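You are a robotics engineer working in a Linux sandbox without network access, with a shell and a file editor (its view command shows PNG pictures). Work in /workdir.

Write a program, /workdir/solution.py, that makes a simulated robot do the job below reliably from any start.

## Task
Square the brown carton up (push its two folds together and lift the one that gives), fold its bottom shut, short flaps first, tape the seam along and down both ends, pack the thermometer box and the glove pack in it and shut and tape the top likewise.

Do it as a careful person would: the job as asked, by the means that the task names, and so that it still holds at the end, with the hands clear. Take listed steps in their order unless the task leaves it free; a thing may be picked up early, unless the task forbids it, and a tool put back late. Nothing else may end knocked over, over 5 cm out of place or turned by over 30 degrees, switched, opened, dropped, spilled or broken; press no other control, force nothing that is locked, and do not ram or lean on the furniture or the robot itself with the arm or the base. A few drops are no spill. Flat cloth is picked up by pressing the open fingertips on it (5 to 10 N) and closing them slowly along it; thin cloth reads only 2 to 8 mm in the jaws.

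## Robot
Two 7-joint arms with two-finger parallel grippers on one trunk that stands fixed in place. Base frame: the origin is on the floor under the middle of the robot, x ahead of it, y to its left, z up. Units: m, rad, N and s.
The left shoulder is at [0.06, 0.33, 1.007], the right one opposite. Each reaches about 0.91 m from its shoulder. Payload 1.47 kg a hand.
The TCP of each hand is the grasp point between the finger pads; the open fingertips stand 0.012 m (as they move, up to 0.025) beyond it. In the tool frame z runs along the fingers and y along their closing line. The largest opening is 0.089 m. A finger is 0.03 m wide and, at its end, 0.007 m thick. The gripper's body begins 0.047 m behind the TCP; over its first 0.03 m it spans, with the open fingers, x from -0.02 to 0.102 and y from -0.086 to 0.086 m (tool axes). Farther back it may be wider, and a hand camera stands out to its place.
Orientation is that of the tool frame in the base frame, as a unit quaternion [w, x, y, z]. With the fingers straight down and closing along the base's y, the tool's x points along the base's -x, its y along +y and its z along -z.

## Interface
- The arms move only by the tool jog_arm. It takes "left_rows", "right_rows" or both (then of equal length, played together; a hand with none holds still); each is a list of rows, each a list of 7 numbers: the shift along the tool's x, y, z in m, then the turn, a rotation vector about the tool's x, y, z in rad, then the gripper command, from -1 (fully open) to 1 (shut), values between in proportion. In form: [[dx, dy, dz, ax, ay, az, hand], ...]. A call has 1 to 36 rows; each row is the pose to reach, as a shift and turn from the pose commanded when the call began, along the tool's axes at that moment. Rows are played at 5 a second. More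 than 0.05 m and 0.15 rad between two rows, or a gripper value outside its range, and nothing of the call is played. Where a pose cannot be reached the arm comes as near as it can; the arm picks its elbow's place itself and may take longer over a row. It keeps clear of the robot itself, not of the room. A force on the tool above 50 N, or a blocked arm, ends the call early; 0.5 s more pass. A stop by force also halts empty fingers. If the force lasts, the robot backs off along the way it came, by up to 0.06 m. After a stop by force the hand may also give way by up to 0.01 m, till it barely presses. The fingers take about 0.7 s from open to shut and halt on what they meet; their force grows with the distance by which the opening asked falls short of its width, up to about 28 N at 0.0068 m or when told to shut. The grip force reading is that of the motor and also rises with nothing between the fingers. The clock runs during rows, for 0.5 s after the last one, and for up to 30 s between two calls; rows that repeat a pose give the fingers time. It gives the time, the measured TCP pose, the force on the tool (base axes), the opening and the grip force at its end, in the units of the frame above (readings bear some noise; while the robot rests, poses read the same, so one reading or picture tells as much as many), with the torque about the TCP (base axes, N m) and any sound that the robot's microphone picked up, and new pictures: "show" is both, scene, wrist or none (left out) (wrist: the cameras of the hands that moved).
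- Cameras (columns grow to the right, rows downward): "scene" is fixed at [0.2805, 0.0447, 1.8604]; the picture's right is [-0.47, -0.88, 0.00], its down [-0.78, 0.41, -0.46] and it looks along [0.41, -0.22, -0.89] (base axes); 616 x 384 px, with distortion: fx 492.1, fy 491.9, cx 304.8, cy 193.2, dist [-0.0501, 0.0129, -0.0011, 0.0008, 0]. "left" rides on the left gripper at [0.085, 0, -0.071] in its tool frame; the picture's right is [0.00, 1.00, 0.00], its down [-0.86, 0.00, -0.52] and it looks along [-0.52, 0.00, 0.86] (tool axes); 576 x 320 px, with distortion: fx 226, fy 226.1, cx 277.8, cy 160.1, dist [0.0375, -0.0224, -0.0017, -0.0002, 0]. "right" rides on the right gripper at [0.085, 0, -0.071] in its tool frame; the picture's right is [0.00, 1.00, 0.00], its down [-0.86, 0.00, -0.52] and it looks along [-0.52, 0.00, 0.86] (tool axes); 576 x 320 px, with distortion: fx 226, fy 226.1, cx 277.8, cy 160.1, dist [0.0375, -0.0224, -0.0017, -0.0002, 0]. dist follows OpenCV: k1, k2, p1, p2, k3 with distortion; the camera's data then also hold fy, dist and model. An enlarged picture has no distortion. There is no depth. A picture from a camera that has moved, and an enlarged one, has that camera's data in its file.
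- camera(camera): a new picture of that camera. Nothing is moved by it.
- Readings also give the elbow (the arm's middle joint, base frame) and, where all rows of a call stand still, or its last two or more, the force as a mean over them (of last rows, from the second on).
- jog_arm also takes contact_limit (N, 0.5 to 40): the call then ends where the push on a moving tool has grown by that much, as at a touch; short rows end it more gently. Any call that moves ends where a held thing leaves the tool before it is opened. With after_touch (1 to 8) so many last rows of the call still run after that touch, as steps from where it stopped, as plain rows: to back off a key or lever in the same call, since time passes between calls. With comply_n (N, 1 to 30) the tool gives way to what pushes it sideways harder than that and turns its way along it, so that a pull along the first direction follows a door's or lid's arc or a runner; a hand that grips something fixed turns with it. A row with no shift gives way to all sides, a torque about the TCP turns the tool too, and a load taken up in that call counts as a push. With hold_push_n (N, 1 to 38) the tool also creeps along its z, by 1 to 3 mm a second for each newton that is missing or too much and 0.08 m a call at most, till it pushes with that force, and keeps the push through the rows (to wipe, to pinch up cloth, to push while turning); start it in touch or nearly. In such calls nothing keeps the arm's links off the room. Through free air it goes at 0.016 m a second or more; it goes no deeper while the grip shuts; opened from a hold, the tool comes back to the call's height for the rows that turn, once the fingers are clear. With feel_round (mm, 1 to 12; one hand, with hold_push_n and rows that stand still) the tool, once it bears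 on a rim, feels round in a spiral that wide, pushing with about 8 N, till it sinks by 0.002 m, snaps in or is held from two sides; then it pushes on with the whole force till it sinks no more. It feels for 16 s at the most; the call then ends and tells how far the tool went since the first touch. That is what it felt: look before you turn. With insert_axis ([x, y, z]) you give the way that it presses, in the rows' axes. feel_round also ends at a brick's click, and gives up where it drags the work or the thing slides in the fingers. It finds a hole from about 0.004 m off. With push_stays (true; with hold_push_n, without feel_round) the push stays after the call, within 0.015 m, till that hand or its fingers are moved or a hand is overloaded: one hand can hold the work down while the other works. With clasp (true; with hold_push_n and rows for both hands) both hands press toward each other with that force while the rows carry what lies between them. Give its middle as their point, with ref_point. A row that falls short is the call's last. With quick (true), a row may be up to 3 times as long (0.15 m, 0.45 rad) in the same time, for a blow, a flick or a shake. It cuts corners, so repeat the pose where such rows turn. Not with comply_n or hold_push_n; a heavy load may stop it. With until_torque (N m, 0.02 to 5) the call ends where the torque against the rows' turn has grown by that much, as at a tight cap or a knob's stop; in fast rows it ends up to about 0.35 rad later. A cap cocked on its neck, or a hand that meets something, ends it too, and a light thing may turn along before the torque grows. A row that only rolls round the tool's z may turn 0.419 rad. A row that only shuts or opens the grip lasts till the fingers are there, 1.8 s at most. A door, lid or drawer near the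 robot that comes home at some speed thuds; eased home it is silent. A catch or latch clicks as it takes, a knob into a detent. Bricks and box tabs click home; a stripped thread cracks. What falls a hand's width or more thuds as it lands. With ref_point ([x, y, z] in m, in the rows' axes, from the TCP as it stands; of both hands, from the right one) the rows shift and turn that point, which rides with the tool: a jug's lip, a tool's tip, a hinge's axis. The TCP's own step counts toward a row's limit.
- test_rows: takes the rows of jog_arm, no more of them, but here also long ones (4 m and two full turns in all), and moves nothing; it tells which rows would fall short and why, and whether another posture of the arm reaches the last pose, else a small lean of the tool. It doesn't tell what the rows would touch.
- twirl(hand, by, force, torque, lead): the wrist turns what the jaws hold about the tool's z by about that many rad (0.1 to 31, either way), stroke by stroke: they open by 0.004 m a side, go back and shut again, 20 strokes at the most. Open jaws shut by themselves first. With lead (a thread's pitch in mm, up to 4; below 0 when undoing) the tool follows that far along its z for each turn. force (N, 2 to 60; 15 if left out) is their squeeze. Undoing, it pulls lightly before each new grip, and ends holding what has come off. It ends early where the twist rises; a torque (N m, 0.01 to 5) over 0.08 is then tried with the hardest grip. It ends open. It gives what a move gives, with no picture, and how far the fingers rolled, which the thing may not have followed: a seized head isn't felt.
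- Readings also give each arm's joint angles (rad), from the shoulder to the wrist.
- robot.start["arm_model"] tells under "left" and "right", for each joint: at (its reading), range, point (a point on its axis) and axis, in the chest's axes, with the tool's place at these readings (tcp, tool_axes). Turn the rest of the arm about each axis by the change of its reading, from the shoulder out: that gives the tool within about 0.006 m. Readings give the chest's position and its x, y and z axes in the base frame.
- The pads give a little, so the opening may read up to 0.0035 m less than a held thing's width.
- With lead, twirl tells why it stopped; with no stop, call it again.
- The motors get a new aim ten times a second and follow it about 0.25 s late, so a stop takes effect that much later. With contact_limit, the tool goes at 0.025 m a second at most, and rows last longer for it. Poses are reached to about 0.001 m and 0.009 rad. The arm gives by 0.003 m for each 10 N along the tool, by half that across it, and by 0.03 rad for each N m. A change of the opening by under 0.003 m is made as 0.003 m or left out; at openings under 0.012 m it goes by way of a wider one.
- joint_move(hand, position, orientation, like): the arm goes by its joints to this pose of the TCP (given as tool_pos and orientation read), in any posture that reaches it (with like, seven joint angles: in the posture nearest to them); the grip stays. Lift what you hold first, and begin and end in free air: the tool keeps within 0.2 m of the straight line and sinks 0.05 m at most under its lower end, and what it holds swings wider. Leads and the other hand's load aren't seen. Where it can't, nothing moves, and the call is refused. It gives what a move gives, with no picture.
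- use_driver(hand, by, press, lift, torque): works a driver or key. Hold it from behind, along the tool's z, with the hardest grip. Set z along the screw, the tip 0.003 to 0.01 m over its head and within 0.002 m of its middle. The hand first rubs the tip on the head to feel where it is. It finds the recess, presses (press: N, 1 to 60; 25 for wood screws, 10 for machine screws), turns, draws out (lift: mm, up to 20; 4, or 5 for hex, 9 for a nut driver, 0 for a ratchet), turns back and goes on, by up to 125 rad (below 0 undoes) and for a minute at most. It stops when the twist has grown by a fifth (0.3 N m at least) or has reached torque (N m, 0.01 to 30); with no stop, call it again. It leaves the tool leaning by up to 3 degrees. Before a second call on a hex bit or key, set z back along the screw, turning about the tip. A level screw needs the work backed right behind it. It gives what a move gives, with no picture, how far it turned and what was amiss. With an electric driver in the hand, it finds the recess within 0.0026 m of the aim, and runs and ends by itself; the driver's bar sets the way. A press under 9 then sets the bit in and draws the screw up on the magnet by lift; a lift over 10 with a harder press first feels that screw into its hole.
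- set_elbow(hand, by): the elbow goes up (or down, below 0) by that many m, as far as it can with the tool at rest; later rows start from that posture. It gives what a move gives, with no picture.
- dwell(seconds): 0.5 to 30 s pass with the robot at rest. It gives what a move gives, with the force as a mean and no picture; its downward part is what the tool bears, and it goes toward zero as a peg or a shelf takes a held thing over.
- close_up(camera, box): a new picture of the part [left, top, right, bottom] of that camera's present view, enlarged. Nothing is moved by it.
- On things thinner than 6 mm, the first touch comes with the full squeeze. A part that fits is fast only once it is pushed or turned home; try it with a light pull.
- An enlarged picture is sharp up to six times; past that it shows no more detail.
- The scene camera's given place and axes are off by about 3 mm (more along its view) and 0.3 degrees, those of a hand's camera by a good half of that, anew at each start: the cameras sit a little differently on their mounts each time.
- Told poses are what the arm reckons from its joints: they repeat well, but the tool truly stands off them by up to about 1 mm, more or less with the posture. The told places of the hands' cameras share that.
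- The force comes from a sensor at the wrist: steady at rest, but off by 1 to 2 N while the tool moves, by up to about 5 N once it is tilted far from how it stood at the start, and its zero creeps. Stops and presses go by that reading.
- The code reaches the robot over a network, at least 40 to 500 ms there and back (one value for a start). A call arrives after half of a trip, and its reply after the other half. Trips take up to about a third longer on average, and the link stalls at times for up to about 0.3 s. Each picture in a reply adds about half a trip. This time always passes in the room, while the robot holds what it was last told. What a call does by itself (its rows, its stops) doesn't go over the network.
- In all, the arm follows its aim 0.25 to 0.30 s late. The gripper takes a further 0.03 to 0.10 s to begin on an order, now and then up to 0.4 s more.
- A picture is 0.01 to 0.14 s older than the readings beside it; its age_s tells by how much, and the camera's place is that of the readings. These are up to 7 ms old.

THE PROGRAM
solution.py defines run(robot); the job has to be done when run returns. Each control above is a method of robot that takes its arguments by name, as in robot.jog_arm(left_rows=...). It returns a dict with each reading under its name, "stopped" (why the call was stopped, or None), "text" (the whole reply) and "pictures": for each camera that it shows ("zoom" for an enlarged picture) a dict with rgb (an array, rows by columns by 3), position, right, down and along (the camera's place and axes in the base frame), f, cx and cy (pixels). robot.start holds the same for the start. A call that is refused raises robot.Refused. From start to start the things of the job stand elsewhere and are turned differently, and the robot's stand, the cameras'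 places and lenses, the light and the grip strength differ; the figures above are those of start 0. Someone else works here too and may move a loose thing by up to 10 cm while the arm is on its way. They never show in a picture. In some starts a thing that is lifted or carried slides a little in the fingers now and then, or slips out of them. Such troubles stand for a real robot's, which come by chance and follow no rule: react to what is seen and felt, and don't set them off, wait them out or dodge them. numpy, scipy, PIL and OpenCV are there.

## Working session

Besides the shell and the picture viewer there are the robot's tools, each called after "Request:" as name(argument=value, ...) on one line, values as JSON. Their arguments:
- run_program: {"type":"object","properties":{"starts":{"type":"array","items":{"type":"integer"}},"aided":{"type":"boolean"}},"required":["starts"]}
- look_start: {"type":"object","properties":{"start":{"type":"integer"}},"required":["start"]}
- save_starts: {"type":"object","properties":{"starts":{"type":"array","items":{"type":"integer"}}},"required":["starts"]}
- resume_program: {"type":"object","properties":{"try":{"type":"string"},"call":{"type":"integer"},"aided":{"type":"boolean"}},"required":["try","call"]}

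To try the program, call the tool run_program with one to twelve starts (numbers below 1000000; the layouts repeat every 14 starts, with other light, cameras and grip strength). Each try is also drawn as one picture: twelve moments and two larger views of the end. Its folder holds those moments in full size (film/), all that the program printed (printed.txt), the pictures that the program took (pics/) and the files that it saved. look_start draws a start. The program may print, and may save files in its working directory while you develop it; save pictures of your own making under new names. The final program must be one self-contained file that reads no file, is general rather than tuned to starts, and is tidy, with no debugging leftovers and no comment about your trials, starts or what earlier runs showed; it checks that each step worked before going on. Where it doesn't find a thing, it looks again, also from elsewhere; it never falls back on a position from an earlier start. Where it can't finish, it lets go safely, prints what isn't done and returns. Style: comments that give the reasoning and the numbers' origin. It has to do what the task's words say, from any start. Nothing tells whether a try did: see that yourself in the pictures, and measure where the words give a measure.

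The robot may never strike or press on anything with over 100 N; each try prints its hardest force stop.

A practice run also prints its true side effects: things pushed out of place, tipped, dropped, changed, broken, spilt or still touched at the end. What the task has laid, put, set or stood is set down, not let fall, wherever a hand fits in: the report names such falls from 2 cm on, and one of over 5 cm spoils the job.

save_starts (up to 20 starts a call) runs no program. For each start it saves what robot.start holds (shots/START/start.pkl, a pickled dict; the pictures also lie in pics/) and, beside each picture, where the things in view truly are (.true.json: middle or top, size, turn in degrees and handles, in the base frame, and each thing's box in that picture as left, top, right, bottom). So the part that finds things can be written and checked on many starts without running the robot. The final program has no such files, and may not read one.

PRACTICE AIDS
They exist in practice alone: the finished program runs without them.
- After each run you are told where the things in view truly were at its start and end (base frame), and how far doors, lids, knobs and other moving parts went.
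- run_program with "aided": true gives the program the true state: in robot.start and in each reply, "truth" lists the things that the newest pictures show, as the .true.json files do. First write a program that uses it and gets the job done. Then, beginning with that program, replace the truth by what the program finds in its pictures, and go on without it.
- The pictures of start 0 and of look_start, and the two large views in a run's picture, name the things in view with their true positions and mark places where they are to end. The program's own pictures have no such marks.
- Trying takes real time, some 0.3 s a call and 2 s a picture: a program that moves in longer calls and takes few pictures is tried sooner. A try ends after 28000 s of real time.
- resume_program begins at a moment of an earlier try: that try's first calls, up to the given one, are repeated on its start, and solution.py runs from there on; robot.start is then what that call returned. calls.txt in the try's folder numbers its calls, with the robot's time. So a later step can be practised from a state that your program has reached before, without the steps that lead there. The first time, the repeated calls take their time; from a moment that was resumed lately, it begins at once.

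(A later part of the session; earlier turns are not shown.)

```bash
cd /workdir; sed -n 1,300p src/d_job.py
```

```text
# ------------------------------------------------------------------------------------------------------------
# The job
# ------------------------------------------------------------------------------------------------------------

# The tool's pose in the gun's frame: the jaws take the handle near the frame and lean back along it by 46 degrees,
# just short of where the palm meets it. That lean lets the right wrist follow the gun all round the carton.
GUN_GRIP = Pose(np.array([0.045, 0, 0.005]), frame((sin(46), 0, -cos(46)), X))


class Job:
    """Its steps return True when they see that their aim is reached; otherwise they work toward it."""

    def __init__(self, robot):
        self.rig = Rig(robot)
        self.left, self.right = self.rig.hands
        self.eyes = Eyes(self.rig)
        self.edge = None  # x of the table's near edge
        self.gun_place = None  # where the tape gun belongs, while it is away from there
        self.fold_heights = itertools.cycle((0, 0.001, -0.001, 0.002))  # the arm's own error is about 0.001

    @property
    def box(self):
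        return self.rig.carton

    @box.setter
    def box(self, carton):
        self.rig.carton = carton

    def steps(self):
        """Each step with the number of rounds that it may take: those it needs, and three or more for troubles."""
        return [('square the carton up', self.square_up, 14),
                ('shut and tape its bottom', self.shut, 6),
                ('turn it over', self.turn_over, 6),
                ('pack the thermometer box', lambda: self.put_in(PACKS[0], 0), 6),
                ('pack the glove pack', lambda: self.put_in(PACKS[1], PACKS[0].height), 6),
                ('shut and tape its top', self.shut, 7),
                ('put the tape gun back', self.stow_gun, 4)]

    def at_work(self, skew=90):
        """The standing carton at the place where it is worked on.

        That is as near as the table's edge allows, and between the packs and the gun. Its seam points at the left
        shoulder, so that the left hand can hold it from one end while the right one tapes it from the side.
        A skewed carton is longer and stands a little nearer, to keep its right flap in reach.
        """
        centre = np.array([max(0.605, self.edge + 0.095), -0.19, TABLE]) + 0.05 * cos(skew) * heading(154)
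        return Carton(centre, 154, self.box.deck or BOTTOM_UP, skew, self.box.flaps)

    def find_carton(self, *others):
        """Looks for the carton near where it was left. It may also have the shape of the others."""
        like = self.box
        if not self.left.holds:
            self.left.park()
        self.box = self.eyes.seek('carton', self.right, like.body.p, lambda view: view.carton(like, *others))
        return self.box

    # Squaring up --------------------------------------------------------------------------------------------

    def square_up(self):
        if self.edge is None:
            self.box = Carton(np.array([0.65, -0.25, TABLE]), -90, LYING, 2)  # only where to look first
            self.left.park()
            self.edge = self.eyes.seek('table', self.right, self.box.centre - 0.05 * X, View.table_edge)
        # Both hands reach the folds here, and the walls lie wholly on the table.
        flat = Carton(np.array([max(0.605, self.edge + 0.07), -0.27, TABLE]), -90, LYING, 2)
        box = self.find_carton(flat, flat._replace(skew=40), self.at_work(45))
        if box.deck == BOTTOM_UP:
            return self.set_square(box)
        if box.skew > 25:
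            self.stand(box)
        elif np.linalg.norm(box.centre - flat.centre) > 0.025 or abs(box.yaw - flat.yaw) > 7:
            self.drag(box, flat)
        else:
            self.push_folds(box)
        return False

    def drag(self, box, goal):
        """Slides the flat carton under both open fingertips, which hold it better than the table does."""
        right = self.right
        start, end = (put((0, 0, tip(OPEN)), frame(-Z, -flat.n), flat.centre + 2 * CARD * Z) for flat in (box, goal))
        right.go(start + 0.08 * Z, start, end)
        right.move(start + 0.008 * Z, step=0.02, rest=2)
        right.tare()
        right.press(-Z, 12, 2200)
        # If it has been moved meanwhile, the planned stroke could take it over the table's edge.
        seen = self.eyes.view('scene').carton(box)
        if seen is not None and np.linalg.norm(seen.centre - box.centre) > 0.03:
            box = seen
        right.move(right.aim.about(box.centre, Z, goal.yaw - box.yaw) + (goal.centre - box.centre), step=0.008, rest=1)
        self.box = goal

    def push_folds(self, box):
        """Pushes the flat carton's two folds together and lifts the right one, which gives.

        The left fold ends a long wall that lies on the table, and stays down against the left fingers. The right
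        fold ends a short wall, and rises on a circle round that wall's other crease. The hands aim closer together
        than the folds are, by overlap, so that the arms' give keeps up a push of 5 to 15 N.
        """
        left, right, s = self.left, self.right, box.s
        left.opening = right.opening = 0.045  # two fingertips on each fold, so that the carton cannot turn
        span = LENGTH + WIDTH - 2 * CARD
        lead = (-EDGE, 0, tip(0.045))
        stop = put(lead, leaning(-s, 5, -s), box.centre - span / 2 * s + CARD * Z)
        push = put(lead, leaning(s, 13, s), box.centre + span / 2 * s + (0.0092 + next(self.fold_heights)) * Z)

        def lifted(angle, overlap):
            return push + (WIDTH - CARD) * ((cos(angle) - 1) * s + (sin(angle) - sin(2)) * Z) - overlap / 2 * s

        left.go(stop - 0.012 * s + 0.08 * Z, stop, stop + 0.2 * Z)
        right.go(push + 0.012 * s + 0.08 * Z, push, lifted(86, 0.012))
        for height, step in ((0.02, 0.04), (0, 0.01)):
            self.rig.move({left: [stop - 0.012 * s + height * Z], right: [push + 0.012 * s + height * Z]}, step, rest=1)
        self.rig.tare()
        self.rig.move({left: [stop + 0.003 * s], right: [push - 0.003 * s]}, step=0.003, rest=2)
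        self.rig.move({left: [stop + 0.006 * s + 0.006 * Z, stop + 0.014 * s + 0.006 * Z],
                       right: [lifted(4.5, 0.012), lifted(4.5, 0.028)]}, step=0.002, rest=2)
        # The left hand leans ever farther back, out of the way of the wall that rises in front of it.
        for angle, overlap, lean in ((10, 0.028, 5), (20, 0.028, 5), (30, 0.024, 5), (45, 0.018, 5),
                                     (60, 0.014, 10), (74, 0.013, 17), (86, 0.013, 17)):
            self.rig.move({left: [put(lead, leaning(-s, lean, -s), stop.carry(lead) + overlap / 2 * s + 0.003 * Z)],
                           right: [lifted(angle, overlap)]}, step=0.008, rest=1)
            if not 1.5 < right.force @ s < 26:  # the fold has slipped off the fingers, or it does not give
                break
        # The creases spring back by some 46 degrees; the right hand follows them, so that nothing snaps.
        self.rig.move({left: [left.aim - 0.004 * s], right: [lifted(min(angle, 60), 0.008), lifted(min(angle, 40), 0)]},
                      step=0.01)
        self.rig.move({left: [left.aim - 0.02 * s], right: [right.aim + 0.03 * s]}, step=0.01)
        self.rig.move({left: [left.aim + 0.16 * Z], right: [right.aim + 0.08 * Z]})
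        self.box = box._replace(skew=40, centre=box.centre - WIDTH / 2 * (1 - cos(40)) * s)

    @staticmethod
    def pinching(box, side, along):
        """The pose for pinching the upper long flap on the left (side -1) or right (1), along from its middle.

        The hand leans toward the near end, in the flap's plane; the fingertips reach halfway down to the crease.
        """
        hinge = side * WIDTH / 2 * heading(box.skew) + WALL / 2 * Z
        pose = Pose(hinge + along * X + 0.045 * Z, leaning(X, 35 if side > 0 else 40, -X))
        return box.body.holding(pose.about(hinge, side * X, box.flaps[1 + side]))

    def pinch(self, goals):
        self.rig.move({hand: [pose.back(0.07)] for hand, pose in goals.items()}, step=0.02)
        self.rig.approach({hand: [pose] for hand, pose in goals.items()})
        if not all(hand.grip('flap', CARD, 0.002) for hand in goals):
            self.unpinch(*goals)
            raise Trouble('no flap is between the fingers')

    def unpinch(self, *hands):
        for hand in hands:
            hand.jaws(0.025)
        self.rig.move({hand: [hand.aim.back(0.08)] for hand in hands}, step=0.02)

    def stand(self, box):
        """Lifts the half-open carton by a bottom flap and stands it, bottom up, at the work place."""
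        right = self.right
        standing = self.at_work(box.skew)
        grip, goal = self.pinching(box, 1, 0.01), self.pinching(standing, 1, 0.01)
        right.opening = 0.03
        right.go(grip.back(0.1) + 0.1 * Z, grip.back(0.07), grip, grip + 0.25 * Z)
        self.pinch({right: grip})
        right.move(grip + 0.25 * Z, step=0.03)  # high enough for its 0.24 from flap to flap to swing down
        right.swing(goal + 0.12 * Z, goal)
        right.move(goal + 0.025 * Z, step=0.02, rest=2)
        right.touch(goal - 0.01 * Z)
        self.unpinch(right)
        self.box = standing

    def set_square(self, box):
        """Tells whether the carton stands square at the work place; if not, puts that right by its long flaps.

        The creases spring back by some 46 degrees, so they are bent by as much past square. From a narrow skew the
        hands would meet if they gripped where that needs them; then they grip farther apart and go half the way.
        """
        work, square = self.at_work(box.skew), abs(box.skew - 90) < 8
        if square and np.linalg.norm(box.centre - work.centre) < 0.015 and abs(box.yaw - work.yaw) < 5:
            return True
        grips, peak = ((0.01, -0.045), 110) if box.skew < 55 else ((0.035, 0.015), 137)
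        skews = () if square else (*np.linspace(box.skew, peak, 8), peak, *np.linspace(peak, peak - 48, 5))
        way = [box, work, *map(self.at_work, skews)]
        paths = {hand: [self.pinching(shape, side, along) for shape in way]
                 for hand, side, along in zip((self.right, self.left), (1, -1), grips)}
        for hand, path in paths.items():
            hand.opening = 0.032
            hand.go(path[0].back(0.09) + 0.02 * Z, *path)
        self.pinch({hand: path[0] for hand, path in paths.items()})
        # Lifted a little, it cannot trip over the flaps that it stands on.
        self.rig.move({hand: [pose + 0.008 * Z for pose in path] for hand, path in paths.items()}, step=0.008, rest=1)
        self.rig.move({hand: path[-1:] for hand, path in paths.items()}, step=0.004)
        self.box = way[-1]
        self.unpinch(*paths)
        return False

    # Shutting and taping ------------------------------------------------------------------------------------

    def shut(self):
        """Folds the upper flaps in and tapes them. Let go untaped, the long flaps spring back to about 50 degrees."""
        sprung = [self.box._replace(flaps=(50, 88, right, 88)) for right in (50, 0)] if self.box.flaps[0] > 25 else []
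        box = self.find_carton(*sprung)
        if box.flaps[0] > 25 and self.eyes.latest.taped(box) and self.sealed(box):
            return True
        if box.flaps[0] < 25:
            if not self.set_square(box):
                return False
            self.fold_short_flaps(box)
            self.fold_left_flap(box)
        self.fold_right_flap(box)
        self.fetch_gun()
        self.tape(box)
        self.box = box._replace(flaps=FOLDED)
        self.left.park()
        self.set_down(self.right)
        self.gun_place = None
        return False

    def sealed(self, box):
        """Whether tape shows all along the seam and 0.03 down both ends. Each hand looks at the half on its side."""
        for hand, end, side, camera in ((self.right, -1, 1.2 * box.n - box.s, X), (self.left, 1, box.s, box.s)):
            hand.opening = OPEN
            hand.go(looking(box.at(end * LENGTH / 2, 0, -0.02), side, 40, 0.24, camera))
            view = self.eyes.view(hand.side)
            hand.park()
            seen = view.carton(box) or box
            places = [(s, 0) for s in np.arange(0.01, 0.1, 0.02)] + [((LENGTH + CARD) / 2, -z) for z in (0.012, 0.03)]
            if min(view.tape(seen, end * s, z) for s, z in places) < 1.22:  # low, as an end wall may be in the shade
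                return False
        return True

    def fold_short_flaps(self, box):
        """Pushes both short flaps in; the right hand stays on the far one and so holds the carton.

        The fingertips follow arcs round the creases, given by how far inside the wall and how high they are. They
        keep 0.024 right of the seam, where the left flap will not come down on them.
        """
        left, right, s, n = self.left, self.right, box.s, box.n

        def near(x, z):
            return put((0, 0, tip(SHUT)), leaning(s, 55, -n), box.at(LENGTH / 2 - x, 0.024, z - 0.005))

        def far(x, z):  # the far finger of the open jaws does it, which keeps the hand within reach
            return put((0, -OPEN / 2, tip(OPEN)), frame(-Z, n), box.at(x - LENGTH / 2, 0.024, z - 0.005))

        left.opening, right.opening = SHUT, OPEN
        right.go(far(-0.02, 0.1), far(-0.02, 0.05), far(0.06, 0))
        left.go(near(-0.05, 0.09), near(-0.03, 0.05), near(0.03, 0))
        self.rig.approach({left: [near(-0.026, 0.05)], right: [far(-0.02, 0.05)]})
        self.rig.tare()
        self.rig.move({left: [near(-0.006, 0.05), near(0.01, 0.045), near(0.025, 0.034)],
                       right: [far(0.0, 0.048), far(0.015, 0.042), far(0.03, 0.03)]}, step=0.008, rest=1)
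        left.move(near(0.032, 0.018), near(0.033, 0.0), step=0.008, rest=1)
        right.move(far(0.042, 0.016), far(0.054, 0.005), far(0.06, -0.006), step=0.008, rest=2)
        self.box = box._replace(flaps=(box.flaps[0], 47, box.flaps[2], 47))
        if min(left.force @ Z, right.force @ Z) < 1.5:  # a folded flap pushes up with about 4 N
            raise Trouble('a short flap is not under the fingers')
        left.move(near(0.02, 0.02), near(-0.05, 0.09), step=0.015, rest=1)

    @staticmethod
    def folding(box, angle):
        """The pose for holding the near end of the left flap when that is bent in by the angle."""
        hinge = box.at(0, -WIDTH / 2, -0.001)
        return Pose(hinge + 0.085 * box.s + 0.047 * Z, leaning(box.s, 70, box.s)).about(hinge, -box.s, angle)

    def fold_left_flap(self, box):
        """Brings the left flap down over the short ones and holds it there, which frees the right hand."""
        left, right = self.left, self.right
        arc = [self.folding(box, angle) for angle in np.linspace(box.flaps[0], 70, 9)]
        left.opening = 0.04
        left.go(arc[0].back(0.08), *arc)
        self.pinch({left: arc[0]})
        left.move(*arc[1:], step=0.008, rest=1)
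        self.box = box._replace(flaps=(40, 88, box.flaps[2], 88))
        right.move(right.aim + 0.05 * Z, step=0.015)
        right.opening = SHUT
        right.move(right.aim + 0.05 * Z)

    def fold_right_flap(self, box):
        """Pushes the right flap down. The left hand then takes over, with a fingertip on each long flap."""
        left, right, s, n = self.left, self.right, box.s, box.n

        def push(x, z):  # leaning away from the left hand
            fingers = leaning(n - 0.7 * s, 25, n)[:, 2]
            return put((0, 0, tip(SHUT)), frame(fingers, np.cross(s, fingers)), box.at(-0.03, WIDTH / 2 - x, z))

        def hold(across, z):  # at the near end, leaning away from where the tape begins
            return put((EDGE, 0, tip(0.04)), leaning(s, 30, s), box.at(0.07, across, z))

        if not left.holds:
            right.opening = SHUT
            right.go(push(-0.06, 0.11), push(0.042, 0.006))
        right.move(push(-0.06, 0.11), push(-0.055, 0.055), rest=1)
        arc = ((-0.02, 0.055), (-0.005, 0.052), (0.01, 0.044), (0.02, 0.034), (0.03, 0.022), (0.038, 0.012), (0.042, 0.006))
        right.move(*(push(x, z) for x, z in arc), step=0.008, rest=1)
        self.box = box._replace(flaps=(45, 88, 45, 88))
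        if left.holds:
            left.move(self.folding(box, 55), self.folding(box, 40), step=0.008)
            self.unpinch(left)
        left.opening = 0.04
        left.go(hold(-0.03, 0.085) + 0.04 * s, hold(0, 0))
        left.move(hold(-0.022, 0.065), rest=2)
```

```bash
cd /workdir; sed -n 300,600p src/d_job.py; cat dev/inst.py dev/s6.py dev/tail.py dev/res.py dev/lg.sh
```

```text
        left.move(hold(-0.022, 0.065), rest=2)
        left.tare()
        left.move(hold(-0.016, 0.04), hold(-0.008, 0.02), hold(0, 0.002), step=0.008, rest=2)
        left.press(-Z, 14)  # the flaps take half; the rest holds the carton on the table against the roller's push
        if left.pose.p[2] > hold(0, 0.008).p[2]:
            raise Trouble('the long flaps do not go down')
        right.move(push(0.03, 0.03), push(-0.03, 0.1), step=0.015)

    def fetch_gun(self):
        lies = self.take(self.right, 'tape gun', np.array([0.72, -0.58, TABLE]), View.gun,
                         lambda lies: lies.holding(GUN_GRIP), 0.06, 0.022)
        self.gun_place = self.gun_place or lies
        self.plan_return(GUN_GRIP)
        self.right.move(self.right.aim + 0.15 * Z, step=0.02, rest=2)

    def plan_return(self, grip):
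        berth = self.gun_place.holding(grip)
        self.right.way_back = [berth + 0.15 * Z, berth]

    def tape(self, box):
        """Rolls one strip up the far end, along the seam and down the near end, and cuts it there.

        The roller sticks the tape down from about 3 N on. Each of the three faces is found by pressing on it.
        """
        left, right, s, n = self.left, self.right, box.s, box.n
        held = GUN_GRIP
        end = (LENGTH + CARD) / 2 + ROLLER_RADIUS
        leg = 0.049  # half the wall's height; lower down on the upright carton, the blade would cut too soon

        def gun(x, z, tilt):
            """The tool's pose with the roller's axis at x along the seam and z over it, and the nose down by tilt."""
            nose = -s * cos(tilt) - Z * sin(tilt)
            axes = np.column_stack([nose, np.cross(n, nose), n])
            return Pose(box.at(x, 0, z) + axes @ (held.p - ROLLER), axes @ held.R)

        start = gun(-end - 0.02, -leg, 88)
        right.swing(start + 0.15 * n + 0.03 * Z, start, gun(-end, 0.012, 88), gun(0, 0.012, 88),
                    gun(end, 0.012, 42), gun(end, -leg, 42))
        held = self.eyes.view('right').held_gun(right.pose, held)
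        if held is None:
            raise Trouble('the tape gun is not seen in the hand')
        self.plan_return(held)
        left.press(-Z, 14)

        # Up the far end, with the gun hanging straight down, round the edge, and on to the middle of the seam.
        right.move(gun(-end - 0.02, -leg, 88), step=0.025)
        right.move(gun(-end - 0.008, -leg, 88), step=0.005, rest=2)
        right.tare()
        right.press(s, 5.5, 750)  # the long gun makes the arm soft across it
        first = (right.aim.p - gun(0, 0, 88).p) @ s
        right.move(gun(first, -0.004, 88), step=0.004, rest=2)
        right.move(gun(first - 0.006, 0.004, 88), gun(first - 0.004, 0.016, 88), gun(first + 0.012, 0.016, 88),
                   step=0.005, rest=2)
        right.press(-Z, 8)
        top = (right.aim.p - gun(0, 0, 88).p) @ Z
        right.move(gun(0.0, top, 88), step=0.008)

        # The tape holds the flaps now. The left hand makes way and holds the carton beside the seam, over a wall.
        out = unit(0.8 * s - n)
        side = put((EDGE, 0, tip(SHUT)), leaning(out, 35, out), box.at(0.04, -0.06, 0))
        left.move(left.aim + 0.025 * Z, step=0.008)
        left.opening = SHUT
        left.move(left.aim + 0.05 * Z + 0.03 * s)
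        left.go(side + 0.07 * Z + 0.03 * out, side)
        left.move(side + 0.015 * Z, rest=2)
        left.tare()
        left.move(side - 0.004 * Z, step=0.004, rest=2)
        left.press(-Z, 18, 2200)

        # The gun tilts forward on the way, so that on the near end the roller touches and the blade does not.
        last = first + 2 * (end - 0.007)  # first lies 0.007 inside the far end, for the press
        right.move(gun(0.03, top, 80), gun(0.06, top, 60), gun(0.09, top, 42), gun(last - 0.008, top, 42),
                   step=0.006, rest=2)
        right.move(gun(last + 0.004, top + 0.003, 42), gun(last + 0.016, top, 42), gun(last + 0.016, -0.008, 42),
                   step=0.005, rest=2)
        right.tare()
        right.press(-s, 5.5, 750)
        last = (right.aim.p - gun(0, 0, 42).p) @ s
        right.move(gun(last, -leg, 42), step=0.005, rest=1)
        right.move(gun(last + 0.003, -leg, 56), step=0.004, rest=1)  # this brings the blade on to the tape
        right.move(gun(end + 0.025, -leg, 56), step=0.008)
        right.move(gun(end + 0.03, 0.05, 70), gun(0.05, 0.06, 88) + 0.1 * n)
        left.move(side + 0.03 * Z, side + 0.07 * Z + 0.06 * out, step=0.015)

    def stow_gun(self):
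        """The gun goes back after each strip, so there is work here only if it has slipped on its way."""
        if self.gun_place is not None:
            self.fetch_gun()
            self.set_down(self.right)
            self.gun_place = None
        return True

    # Turning over -------------------------------------------------------------------------------------------

    def turn_over(self):
        """The carton has one outline either way up; bottom up, tape lies across where else its mouth is."""
        shut = self.find_carton()._replace(deck=BOTTOM_UP, flaps=FOLDED)
        if self.eyes.latest.taped(shut):
            self.box = shut
            self.flip(shut)
            return False
        if self.box.deck != UPRIGHT:
            self.box = shut._replace(deck=UPRIGHT, flaps=UNFOLDED)
        return self.set_square(self.box)

    def flip(self, box):
        """Clasps the carton by its long walls and turns it end over end.

        The two right fingertips drive it by the roll of the wrist; one edge of the left fingers is the other bearing.
        """
        left, right, s, n = self.left, self.right, box.s, box.n
        height = 0.092  # of the axis: 0.02 inside the walls, and near the middle of the carton's 0.175
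        axis = box.centre + height * Z
        spindle = put((0, 0, tip(0.02)), frame(-n, s), axis + (WIDTH + CARD) / 2 * n)
        pivot = put((-EDGE, 0, tip(SHUT)), frame(0.72 * n - 0.38 * s - 0.58 * Z, -n), axis - (WIDTH + CARD) / 2 * n)
        rise = 0.085 * Z  # its corners are 0.143 from the axis
        rolled = [(spindle + rise).about(axis + rise, n, angle) for angle in np.linspace(0, 180, 7)]
        right.opening, left.opening = 0.02, SHUT
        right.go(spindle + 0.05 * n + 0.08 * Z, spindle, *rolled, rolled[-1] - rise)
        left.go(pivot - 0.04 * n + 0.08 * Z, pivot, pivot + rise)
        self.rig.approach({left: [pivot - 0.02 * n], right: [spindle + 0.02 * n]})
        self.rig.tare()
        squeeze = 0.0
        for _ in range(6):
            clasp = (right.force - left.force) @ n / 2
            if clasp > 9:  # many times its weight
                break
            squeeze += min(0.004, (11 - clasp) / 2500)
            self.rig.move({left: [pivot + squeeze * n], right: [spindle - squeeze * n]}, step=0.005, rest=2)
        else:
            raise Trouble('the carton is not between the hands')
        self.rig.move({left: [left.aim + rise], right: [right.aim + rise]}, step=0.015, rest=1)
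        right.move(*(pose - squeeze * n for pose in rolled[1:]), rest=1)
        self.box = box._replace(deck=UPRIGHT, flaps=UNFOLDED)
        drop = rise + (2 * height - BOTTOM_UP) * Z
        self.rig.move({left: [left.aim - drop + 0.01 * Z], right: [right.aim - drop + 0.01 * Z]}, step=0.015, rest=1)
        self.rig.move({left: [left.aim - 0.011 * Z], right: [right.aim - 0.011 * Z]}, step=0.003, rest=1)
        self.rig.move({left: [left.aim - 0.03 * n], right: [right.aim + 0.03 * n]}, step=0.006)
        self.rig.move({left: [left.aim - 0.02 * n + 0.1 * Z], right: [right.aim + 0.03 * n + 0.1 * Z]})

    # Packing ------------------------------------------------------------------------------------------------

    def put_in(self, pack, stack):
        """Lays the pack along the middle of the carton, on what is in it already, which is stack high."""
        box, left = self.find_carton(), self.left
        if self.eyes.latest.packed(box, pack):
            return True
        if max(box.flaps[0], box.flaps[2]) > -12:
            self.spread_flaps(box)
        self.right.park()
        # It is held by its top 0.01 only, and the hand leans, so that fingers and camera get deep into the carton.
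        fingertip, hold = (0, 0, tip(pack.width)), (pack.height - 0.01) * Z

        def grip_for(lies):
            return put(fingertip, leaning(-lies.R[:, 0], 26, lies.R[:, 0]), lies.p + hold)

        self.take(left, pack.name, np.array([0.68, 0.07, TABLE]), lambda view: view.pack(pack), grip_for, 0.078, pack.width)
        left.way_back = [left.aim + 0.06 * Z, left.aim]
        left.move(left.aim + 0.06 * Z, step=0.02)
        box = self.find_carton()  # it may have been brushed or moved meanwhile
        self.right.park()
        on_floor = put(fingertip, leaning(box.s, 26, -box.s), box.centre - 0.005 * box.s + 2 * CARD * Z + hold)
        above = on_floor + (UPRIGHT + FLAP + 0.013) * Z
        raised = Pose(np.array([min(left.aim.p[0], 0.68), left.aim.p[1], above.p[2]]), left.aim.R)  # within reach
        left.move(raised, above, step=0.025, rest=2)
        left.way_back = [above, raised, *left.way_back]
        # Either end of the pack has 0.02 of room and the hand has less, so they share what it lies off the middle.
        off = self.eyes.view('left').held_pack(pack, above.carry(fingertip) + 0.01 * Z, -box.s)
        if off is None or not -0.025 < off < 0.013:
            raise Trouble(f'the {pack.name} is not held by its middle')
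        above, on_floor = above + off / 2 * box.s, on_floor + off / 2 * box.s
        # The knuckles come to rest on the walls when the pack is 0.011 off the floor.
        self.rig.approach({left: [above, on_floor + (max(stack, 0.011) + 0.012) * Z]}, 10)
        left.touch(on_floor + 0.011 * Z, 5)
        left.jaws(pack.width + 0.006)
        left.move(left.aim + 0.028 * Z, step=0.008)
        left.jaws(0.02)  # narrow knuckles pass between the flaps
        left.move(above, step=0.02)
        return False

    def spread_flaps(self, box):
        """Bends the long flaps out by 50 degrees. They spring back by half, which leaves room for the knuckles."""
        left, right, s, n = self.left, self.right, box.s, box.n
        leans = {left: (-1, leaning(0.9 * s - n, 27, -n)), right: (1, leaning(n, 17, n))}

        def both(*way):  # the fingertips' way: how far outside the walls, and how high over them
            return {hand: [put((EDGE, 0, tip(SHUT)), R, box.at(0, side * (WIDTH / 2 + x), z)) for x, z in way]
                    for hand, (side, R) in leans.items()}

        arc = ((-0.022, 0.048), (0.0, 0.047), (0.017, 0.043), (0.032, 0.035), (0.043, 0.026))
        for hand in (right, left):
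            hand.opening = SHUT
            hand.go(*both((0.018, 0.11), *arc)[hand])
        self.rig.move(both((-0.022, 0.1), (-0.022, 0.08)), step=0.02)
        self.rig.approach(both(arc[0]))
        self.rig.move(both(*arc[1:]), step=0.008, rest=1)
        self.rig.move(both((0.01, 0.06), (0.02, 0.12)), step=0.015, rest=1)
        self.box = box._replace(flaps=(-24, 0, -24, 0))

    # Taking things up and letting go ------------------------------------------------------------------------

    def take(self, hand, name, place, find, grip_for, opening, width):
        """Finds a thing near a place, looks at it again from close above and grips it. Gives the pose it lay in."""
        lies = self.eyes.seek(name, hand, place, find)
        for _ in range(6):
            grip = grip_for(lies)
            hand.opening = opening
            if hand is self.left and self.box.near(hand.points(grip), 0):
                self.pull_clear(hand, lies, grip)
                seen = None
            else:
                hand.go(grip + 0.11 * Z, grip)
                seen = find(self.eyes.view(hand.side))
            if seen is None:
                lies = self.eyes.seek(name, hand, lies.p, find)
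                continue
            (distance, angle), lies = lies.apart(seen), seen
            if distance > 0.025 or angle > 0.2:  # it has been moved: look again from right above it
                continue
            grip = grip_for(lies)
            hand.move(grip + 0.045 * Z, step=0.02, rest=1)
            if not hand.touch(grip, 8) and hand.grip(name, width, 0.005):
                return lies
            hand.jaws(opening)
            hand.move(grip + 0.11 * Z, step=0.02)
        raise Trouble(f'the {name} is not to be gripped')

    def pull_clear(self, hand, lies, grip):
        """Slides a pack away from the carton under the fingertips, till there is room for the knuckles beside it."""
        away = lies.R[:, 1] * np.sign(lies.R[:, 1] @ -self.box.n)
        pull = next((far for far in np.arange(0.02, 0.12, 0.01) if not self.box.near(hand.points(grip + far * away), 0.012)), 0.12)
        # The hand leans as the spread flap does, and presses on the pack's trailing half, so that it cannot tip.
        top = put((EDGE, 0, tip(hand.opening)), leaning(away, 25, away), lies.p - 0.008 * away + 0.04 * Z)
        hand.go(top.back(0.13), top, top + pull * away)
        self.rig.approach({hand: [top.back(0.008)]})
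        hand.tare()
        hand.press(-Z, 7, 2200)
        hand.move(hand.aim + pull * away, step=0.006, rest=1)
        hand.move(hand.aim.back(0.04), step=0.02)

    def set_down(self, hand):
        """Takes the hand's load back to the table, feels it land there and leaves it."""
        *way, berth = hand.way_back
        hand.swing(*way, berth)
        hand.move(*way[1:], berth + 0.025 * Z, step=0.02, rest=1)
        hand.touch(berth - 0.01 * Z, 3.5)
        hand.jaws(min(hand.width + 0.025, 0.078))
        hand.move(way[-1], step=0.03)

    def release(self, hand):
        """Takes the hand off the work so that nothing falls or is dragged along."""
        push = np.maximum(hand.force, [-np.inf, -np.inf, 0])  # a load's weight is no push
        if hand.holds == 'flap':
            hand.touch(hand.aim - 0.25 * Z)
            self.unpinch(hand)
        elif np.linalg.norm(push) > 5:  # more than the sensor is ever off
            hand.move(hand.aim + 0.025 * unit(push), step=0.005)
        if hand.holds:
            self.set_down(hand)

    def let_go(self):
        """Frees and parks both hands, as far as they will go; one with a load comes last."""
        for hand in sorted(self.rig.hands, key=lambda hand: hand.holds not in (None, 'flap')):
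            try:
                self.release(hand)
                hand.park()
            except (Trouble, self.rig.robot.Refused) as trouble:
                print(f'While letting go with the {hand.side} hand: {trouble}')


def run(robot):
    job = Job(robot)
    steps = job.steps()
    for k, (name, step, rounds) in enumerate(steps):
        for _ in range(rounds):
            try:
                if step():
                    break
            except (Trouble, robot.Refused) as trouble:
                print(f'While trying to {name}: {trouble}')
                job.let_go()
        else:
            print('Not done:', '; '.join(name for name, _, _ in steps[k:]))
            break
    job.let_go()


# ---- development instrumentation (not part of the final program)
import traceback, sys, pickle, builtins
LOG = open('log.txt', 'w'); CALLS = [0]; SOUNDS = []
def fmt(w): return np.array2string(np.round(np.asarray(w, float), 3), separator=' ', suppress_small=True, max_line_width=200) if isinstance(w, (float, np.ndarray, tuple, list)) and np.asarray(w).dtype.kind in 'fi' else str(w)
def log(*words): builtins.print(*[fmt(w) for w in words], file=LOG, flush=True)
def note(*words): log('NOTE', *words); builtins.print(*[fmt(w) for w in words])
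def print(*words):
    tb = sys.exc_info()[2]
    note(*[str(w)[:150] for w in words], CALLS[0], ' '.join(f'{f.name}:{f.lineno}' for f in traceback.extract_tb(tb)[1:4]) if tb else '')
def T_(rig): return {t['name'].replace('brown carton ', ''): t for t in rig.readings.get('truth') or []}
def state(rig):
    T = T_(rig); out = ''
    for n, t in sorted(T.items()):
        if 'now' in t and abs(t['now']) > 1.5 and 'wall' not in n:
            out += ''.join(w[0] if w not in ('bottom', 'top') else w[0].upper() for w in n.split()[:2]) + '%.0f ' % t['now']
    sk = [T[n]['now'] for n in ('left wall', 'right wall') if n in T] + [180 - T[n]['now'] for n in ('back wall',) if n in T]
    if sk: out += 'sk%.0f ' % sk[0]
    for n, k in (('thermometer box', 'Th'), ('glove pack', 'Gl'), ('red tape gun', 'Gun')):
        if n in T: out += k + '(%.3f,%.3f,%.3f,%.0f,%.0f) ' % (*T[n]['centre'], T[n]['yaw'], T[n].get('tilt', 0))
    if 'brown carton' in T:
        t = T['brown carton']; c = np.array(t['centre'])
        if 'back wall' in T: c = (c + T['back wall']['centre']) / 2
        out += f"{'C' if 'back wall' in T else 'F'}{fmt(c)} y{t['yaw']:.0f} t{t['tilt']}"
    return out
def where():
    f = sys._getframe(2); out = []
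    while f:
        if isinstance(f.f_locals.get('self'), Job): out.append(f'{f.f_code.co_name}:{f.f_lineno}')
        f = f.f_back
    return out[0] if out else '-'
_take = Rig.take
def take(self, reply):
    r = _take(self, reply); CALLS[0] += 1; SOUNDS.extend((reply.get('heard') or '').replace(',', ' ').split())
    if not reply.get('pictures'):
        A = np.eye(3) if self.carton is None else np.array([self.carton.s, self.carton.n, Z])
        log(CALLS[0], where(), *[np.round(A @ h.force).astype(int).tolist().__repr__().replace(' ', '') + f'{h.width*1000:.0f}' for h in self.hands], state(self), reply.get('heard') or '', ('STOP ' + reply['stopped'][:50]) if reply['stopped'] else '')
    return r
Rig.take = take
_view = Eyes.view; LAST = {}; LOOKS = []
def view(self, camera):
    v = _view(self, camera); LAST['rig'] = self.rig; LAST['n'] = LAST.get('n', 0) + 1; LAST['cam'] = camera
    return v
Eyes.view = view
def wrap(name):
    orig = getattr(View, name)
    def f(self, *a, **k):
        r = orig(self, *a, **k); rig = LAST['rig']; T = T_(rig); out = [r]
        if isinstance(r, Carton): out = [r.centre[:2], 'y%.1f sk%.0f d%.2f' % (r.yaw, r.skew, r.deck), np.round(r.flaps).astype(int).tolist().__repr__(), '|', re.sub(r'\w+\(.*?\) ', '', state(rig))]
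        elif name == 'held_gun' and r is not None: out = [r.p - GUN_GRIP.p, 'rot%.1f' % np.degrees(rotvec(r.R @ GUN_GRIP.R.T))[1]]
        elif isinstance(r, Pose):
            t = T.get(a[0].name if name == 'pack' else 'red tape gun'); out = [r.p, 'y%.1f' % np.degrees(np.arctan2(r.R[1, 0], r.R[0, 0])), '|', t and t.get('handles', t['centre']), t and t['yaw']]
        log(CALLS[0], 'SEE', LAST['n'], LAST['cam'], name, *out)
        LOOKS.append((LAST['n'], LAST['cam'], name, [tuple(x) if isinstance(x, tuple) else x for x in a], k, list(T.values()), {h.side: h.arm_parts() for h in rig.hands}))
        pickle.dump(LOOKS, open('looks.pkl', 'wb'))
        return r
    setattr(View, name, f)
for _n in ('carton', 'pack', 'gun', 'held_gun', 'table_edge', 'held_pack'): wrap(_n)
_tape = View.tape
def tape(self, *a):
    r = _tape(self, *a); log(CALLS[0], 'TAPE', '%.3f %.3f %.2f' % (*a[1:], r)); return r
View.tape = tape
_steps = Job.steps; DONE = []; FIRST = [0]
def steps(self):
    def wrapped(name, step):
        def f():
            r = step()
            if r:
                log('NOTE DONE', name, CALLS[0], SOUNDS, state(self.rig))
                DONE.append(f'{CALLS[0]}' + ''.join(s[0] for s in SOUNDS if s != 'rip')); SOUNDS.clear()
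            return r
        return f
    return [(name, wrapped(name, step), n) for name, step, n in _steps(self)][FIRST[0]:]
Job.steps = steps
_chain = Chain.__init__
Chain.__init__ = lambda self, start, side: _chain(self, start if 'arm_model' in start else START6, side)
START6={'arm_model': {'left': {'at': [0.50423, -0.08465, 0.02391, 1.9806, 0.00017, 1.24233, -2.6166], 'range': [[-3.05433, 3.05433], [-2.02458, 2.05949], [-3.05433, 3.05433], [-0.05236, 3.15905], [-3.05433, 3.05433], [-1.65806, 3.10669], [-3.05433, 3.05433]], 'point': [[0.06, 0.33, 0.0], [0.06, 0.33, 0.0], [0.0383, 0.342, 0.292], [0.0835, 0.3156, 0.2964], [0.3853, 0.1397, 0.2604], [0.3853, 0.1397, 0.2604], [0.4513, 0.1014, 0.1637]], 'axis': [[0.0, 0.0, -1.0], [0.4831, 0.8756, 0.0], [0.0741, -0.0409, -0.9964], [0.5038, 0.8638, 0.002], [-0.8189, 0.4769, 0.3194], [0.5037, 0.8639, 0.0018], [-0.0038, 0.0001, 1.0]], 'slides': [False, False, False, False, False, False, False], 'tcp': [0.4518, 0.1014, 0.0139], 'tool_axes': [[-1.0, 0.003, -0.0038], [0.003, 1.0, -0.0001], [0.0038, -0.0001, -1.0]]}, 'right': {'at': [1.309, -0.7086, -0.76149, 2.21238, -0.46862, 1.49348, -2.42025], 'range': [[-3.05433, 3.05433], [-2.02458, 2.05949], [-3.05433, 3.05433], [-0.05236, 3.15905], [-3.05433, 3.05433], [-1.65806, 3.10669], [-3.05433, 3.05433]], 'point': [[0.06, -0.33, 0.0], [0.06, -0.33, 0.0], [0.0106, -0.5142, 0.2225], [0.0531, -0.4957, 0.2472], [0.3366, -0.2929, 0.2898], [0.3366, -0.2929, 0.2898], [0.3938, -0.2428, 0.1928]], 'axis': [[0.0, 0.0, 1.0], [-0.9659, 0.2588, 0.0], [-0.1684, -0.6286, 0.7592], [-0.5636, 0.6934, 0.4491], [0.7487, 0.6584, -0.0769], [-0.6604, 0.7509, -0.0015], [0.0011, -0.0009, -1.0]], 'slides': [False, False, False, False, False, False, False], 'tcp': [0.3939, -0.2429, 0.043], 'tool_axes': [[-1.0,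 0.0, -0.0011], [0.0, 1.0, -0.0009], [0.0011, -0.0009, -1.0]]}}, 'chest position': [-0.0, -0.0001, 1.0071], 'chest axes': [[1.0, -0.0004, 0.0], [0.0004, 1.0, 0.0], [0.0, 0.0, 1.0]]}
_run = run
def run(robot):
    try:
        _run(robot)
    except Exception as e:
        note('EXC', repr(e), [(f.name, f.lineno) for f in traceback.extract_tb(e.__traceback__)][-5:])
    note('STEPS', ' '.join(DONE))
# resume support: RES = (first step, deck, flaps, edge)
_jinit = Job.__init__
def jinit(self, robot):
    _jinit(self, robot); FIRST[0] = RES[0]; self.edge = RES[3]
    self.box = Carton(np.array([0.605, -0.19, TABLE]), 154, RES[1], 90, RES[2]); JOB.append(self)
    for h in self.rig.hands: h.tare()
JOB = []; Job.__init__ = jinit
#!/bin/bash
# lg.sh run from to [grep]  : compact log
d=$(ls -d /workdir/runs/$1* 2>/dev/null | head -1); [ "$1" = last ] && d=$(ls -dt /workdir/runs/* | head -1)
awk -v a=${2:-0} -v b=${3:-9999} '($1+0>=a && $1+0<=b && $1!="NOTE")' $d/log.txt | grep -E "${4:-.}" | sed -E 's/ +/ /g; s/\[ /[/g; s/([^0-9])0\.([0-9])/\1.\2/g; s/ t(0|90|180)\b//; s/fold_//; s/_flaps//; s/_carton//; s/(rip,? ?)/r/g; s/stopped in row//' | python3 -c "
import sys,re
last=None
for l in sys.stdin:
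    l=l.rstrip(); m=re.match(r'(\d+ \S+ \S+ \S+ )(.* y-?\d+(?: t\d+)?)(.*)',l)
    if m and ' SEE ' not in l:
        toks=re.findall(r'[CF]\[.*?\]|\S+',m.group(2)); new=[t for t in toks if last is None or t not in last]; last=toks
        l=m.group(1)+' '.join(new)+m.group(3)
    print(l[:190])
"
```

```bash
cd /workdir; dev/lg.sh 057_start115 40 100; cat runs/057_start115/printed.txt
```

```text
40 pinch:946 [0,0,0]45 [0,1,-1]30 sk36 Th(.723,-.008,.740,0,0) Gl(.624,.112,.739,0,0) Gun(.760,-.569,.749,11,0) C[.608 -.26 .765] y-94
41 pinch:947 [0,0,0]45 [1,0,-2]30 
42 pinch:948 [0,0,0]45 [1,0,-1]4 C[.607 -.26 .765]
43 stand:965 [0,0,0]45 [1,0,-2]4 bB2 sk47 C[.606 -.268 1.003] t2
44 stand:966 [0,0,0]45 [1,-1,-1]4 sk39 C[.568 -.17 .962] y154 t89
45 stand:967 [0,0,0]45 [1,0,-2]4 C[.568 -.17 .866]
46 stand:968 [0,0,0]45 [1,0,0]4 C[.569 -.169 .842] STOP  11 (right hand): the force on the t
47 unpinch:954 [0,0,0]45 [1,0,-1]25 C[.57 -.17 .841]
48 unpinch:955 [0,0,0]45 [1,0,-1]25 
49 find:858 [0,0,0]45 [0,2,-1]89 
50 find:858 [0,0,0]45 [0,0,0]89 
51 SEE 6 right carton [.572 -.172] y154.2 sk39 d.17 [-1, -1, 0, 0] | sk39 C[.57 -.17 .841] y154
52 set_square:988 [0,0,0]45 [0,1,0]32 
53 set_square:988 [0,0,0]45 [0,1,-1]32 
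54 set_square:988 [0,0,0]32 [0,1,0]32 
55 set_square:988 [0,0,0]32 [0,1,0]32 
56 pinch:946 [0,0,1]32 [0,2,0]32 
57 pinch:947 [-1,0,2]32 [0,1,-1]32  STOP  16 (left hand): the force on the to
58 pinch:947 [0,0,0]32 [0,1,-1]32 
59 let_go:1367 [0,0,0]32 [0,1,0]32 
60 let_go:1367 [0,0,1]32 [0,1,-1]32 
61 let_go:1367 [0,0,0]32 [0,1,0]32 
62 let_go:1367 [0,0,0]32 [0,0,0]32 
63 find:858 [0,0,0]32 [0,0,0]89 
64 find:858 [0,0,0]32 [0,1,0]89 
65 SEE 7 right carton [.573 -.173] y153.9 sk38 d.17 [-1, -1, -2, 1] | sk39 C[.57 -.17 .841] y154
66 set_square:988 [0,0,0]32 [0,0,0]32 
67 set_square:988 [0,0,0]32 [0,1,-1]32 
68 set_square:988 [0,0,0]32 [0,1,-1]32 
69 pinch:946 [0,0,1]32 [0,1,0]32 
70 pinch:947 [0,0,2]32 [0,1,-1]32  STOP  16 (left hand): the force on the to
71 pinch:947 [0,0,1]32 [0,1,0]32 
72 let_go:1367 [0,0,1]32 [0,1,0]32 
73 let_go:1367 [0,0,0]32 [-1,1,-1]32 
74 let_go:1367 [0,0,0]32 [0,1,-1]32 
75 let_go:1367 [0,0,0]32 [0,1,0]32 
76 find:858 [0,0,0]32 [0,1,0]89 
77 find:858 [0,0,0]32 [0,1,0]89 
78 SEE 8 right carton [.572 -.172] y154.1 sk39 d.17 [0, -1, -1, 0] | sk39 C[.57 -.17 .841] y154
79 set_square:988 [0,0,0]32 [0,1,0]32 
80 set_square:988 [0,0,0]32 [0,1,0]32 
81 set_square:988 [0,-1,1]32 [0,1,-1]32 
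82 pinch:946 [0,0,1]32 [0,2,-1]32 
83 pinch:947 [0,0,1]32 [0,1,0]32  STOP  16 (left hand): the force on the to
84 pinch:947 [0,0,1]32 [0,1,0]32 
85 let_go:1367 [0,0,1]32 [0,1,-1]32 
86 let_go:1367 [0,-1,0]32 [0,2,-1]32 
87 let_go:1367 [0,0,0]32 [0,1,-1]32 
88 let_go:1367 [0,0,0]32 [1,1,0]32 
89 find:858 [0,0,0]32 [0,0,0]89 
90 find:858 [0,0,0]32 [0,1,0]89 
91 SEE 9 right carton [.572 -.173] y154.5 sk38 d.17 [0, -2, -1, 1] | sk39 C[.57 -.17 .841] y154
92 set_square:988 [0,0,0]32 [0,1,0]32 
93 set_square:988 [0,0,0]32 [0,1,-1]32 
94 set_square:988 [0,0,1]32 [0,2,0]32 
95 pinch:946 [0,0,1]32 [0,1,0]32 
96 pinch:947 [1,0,4]32 [0,1,-1]32 C[.572 -.172 .841]
97 pinch:948 [1,0,4]32 [0,1,0]4 
98 pinch:948 [0,0,4]4 [0,2,0]4 sk38 C[.572 -.173 .841]
99 set_square:991 [-1,-1,0]4 [0,2,-1]4 bB-2 sk84 C[.599 -.188 .847] t89
100 set_square:991 [-1,-1,1]4 [1,2,-1]4 sk62 C[.582 -.18 .847]
While trying to square the carton up: something is in the way 58 f:1454 square_up:872 set_square:989
While trying to square the carton up: something is in the way 71 f:1454 square_up:872 set_square:989
While trying to square the carton up: something is in the way 84 f:1454 square_up:872 set_square:989
STEPS 128 226s 251 287 314 413ss 413
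```

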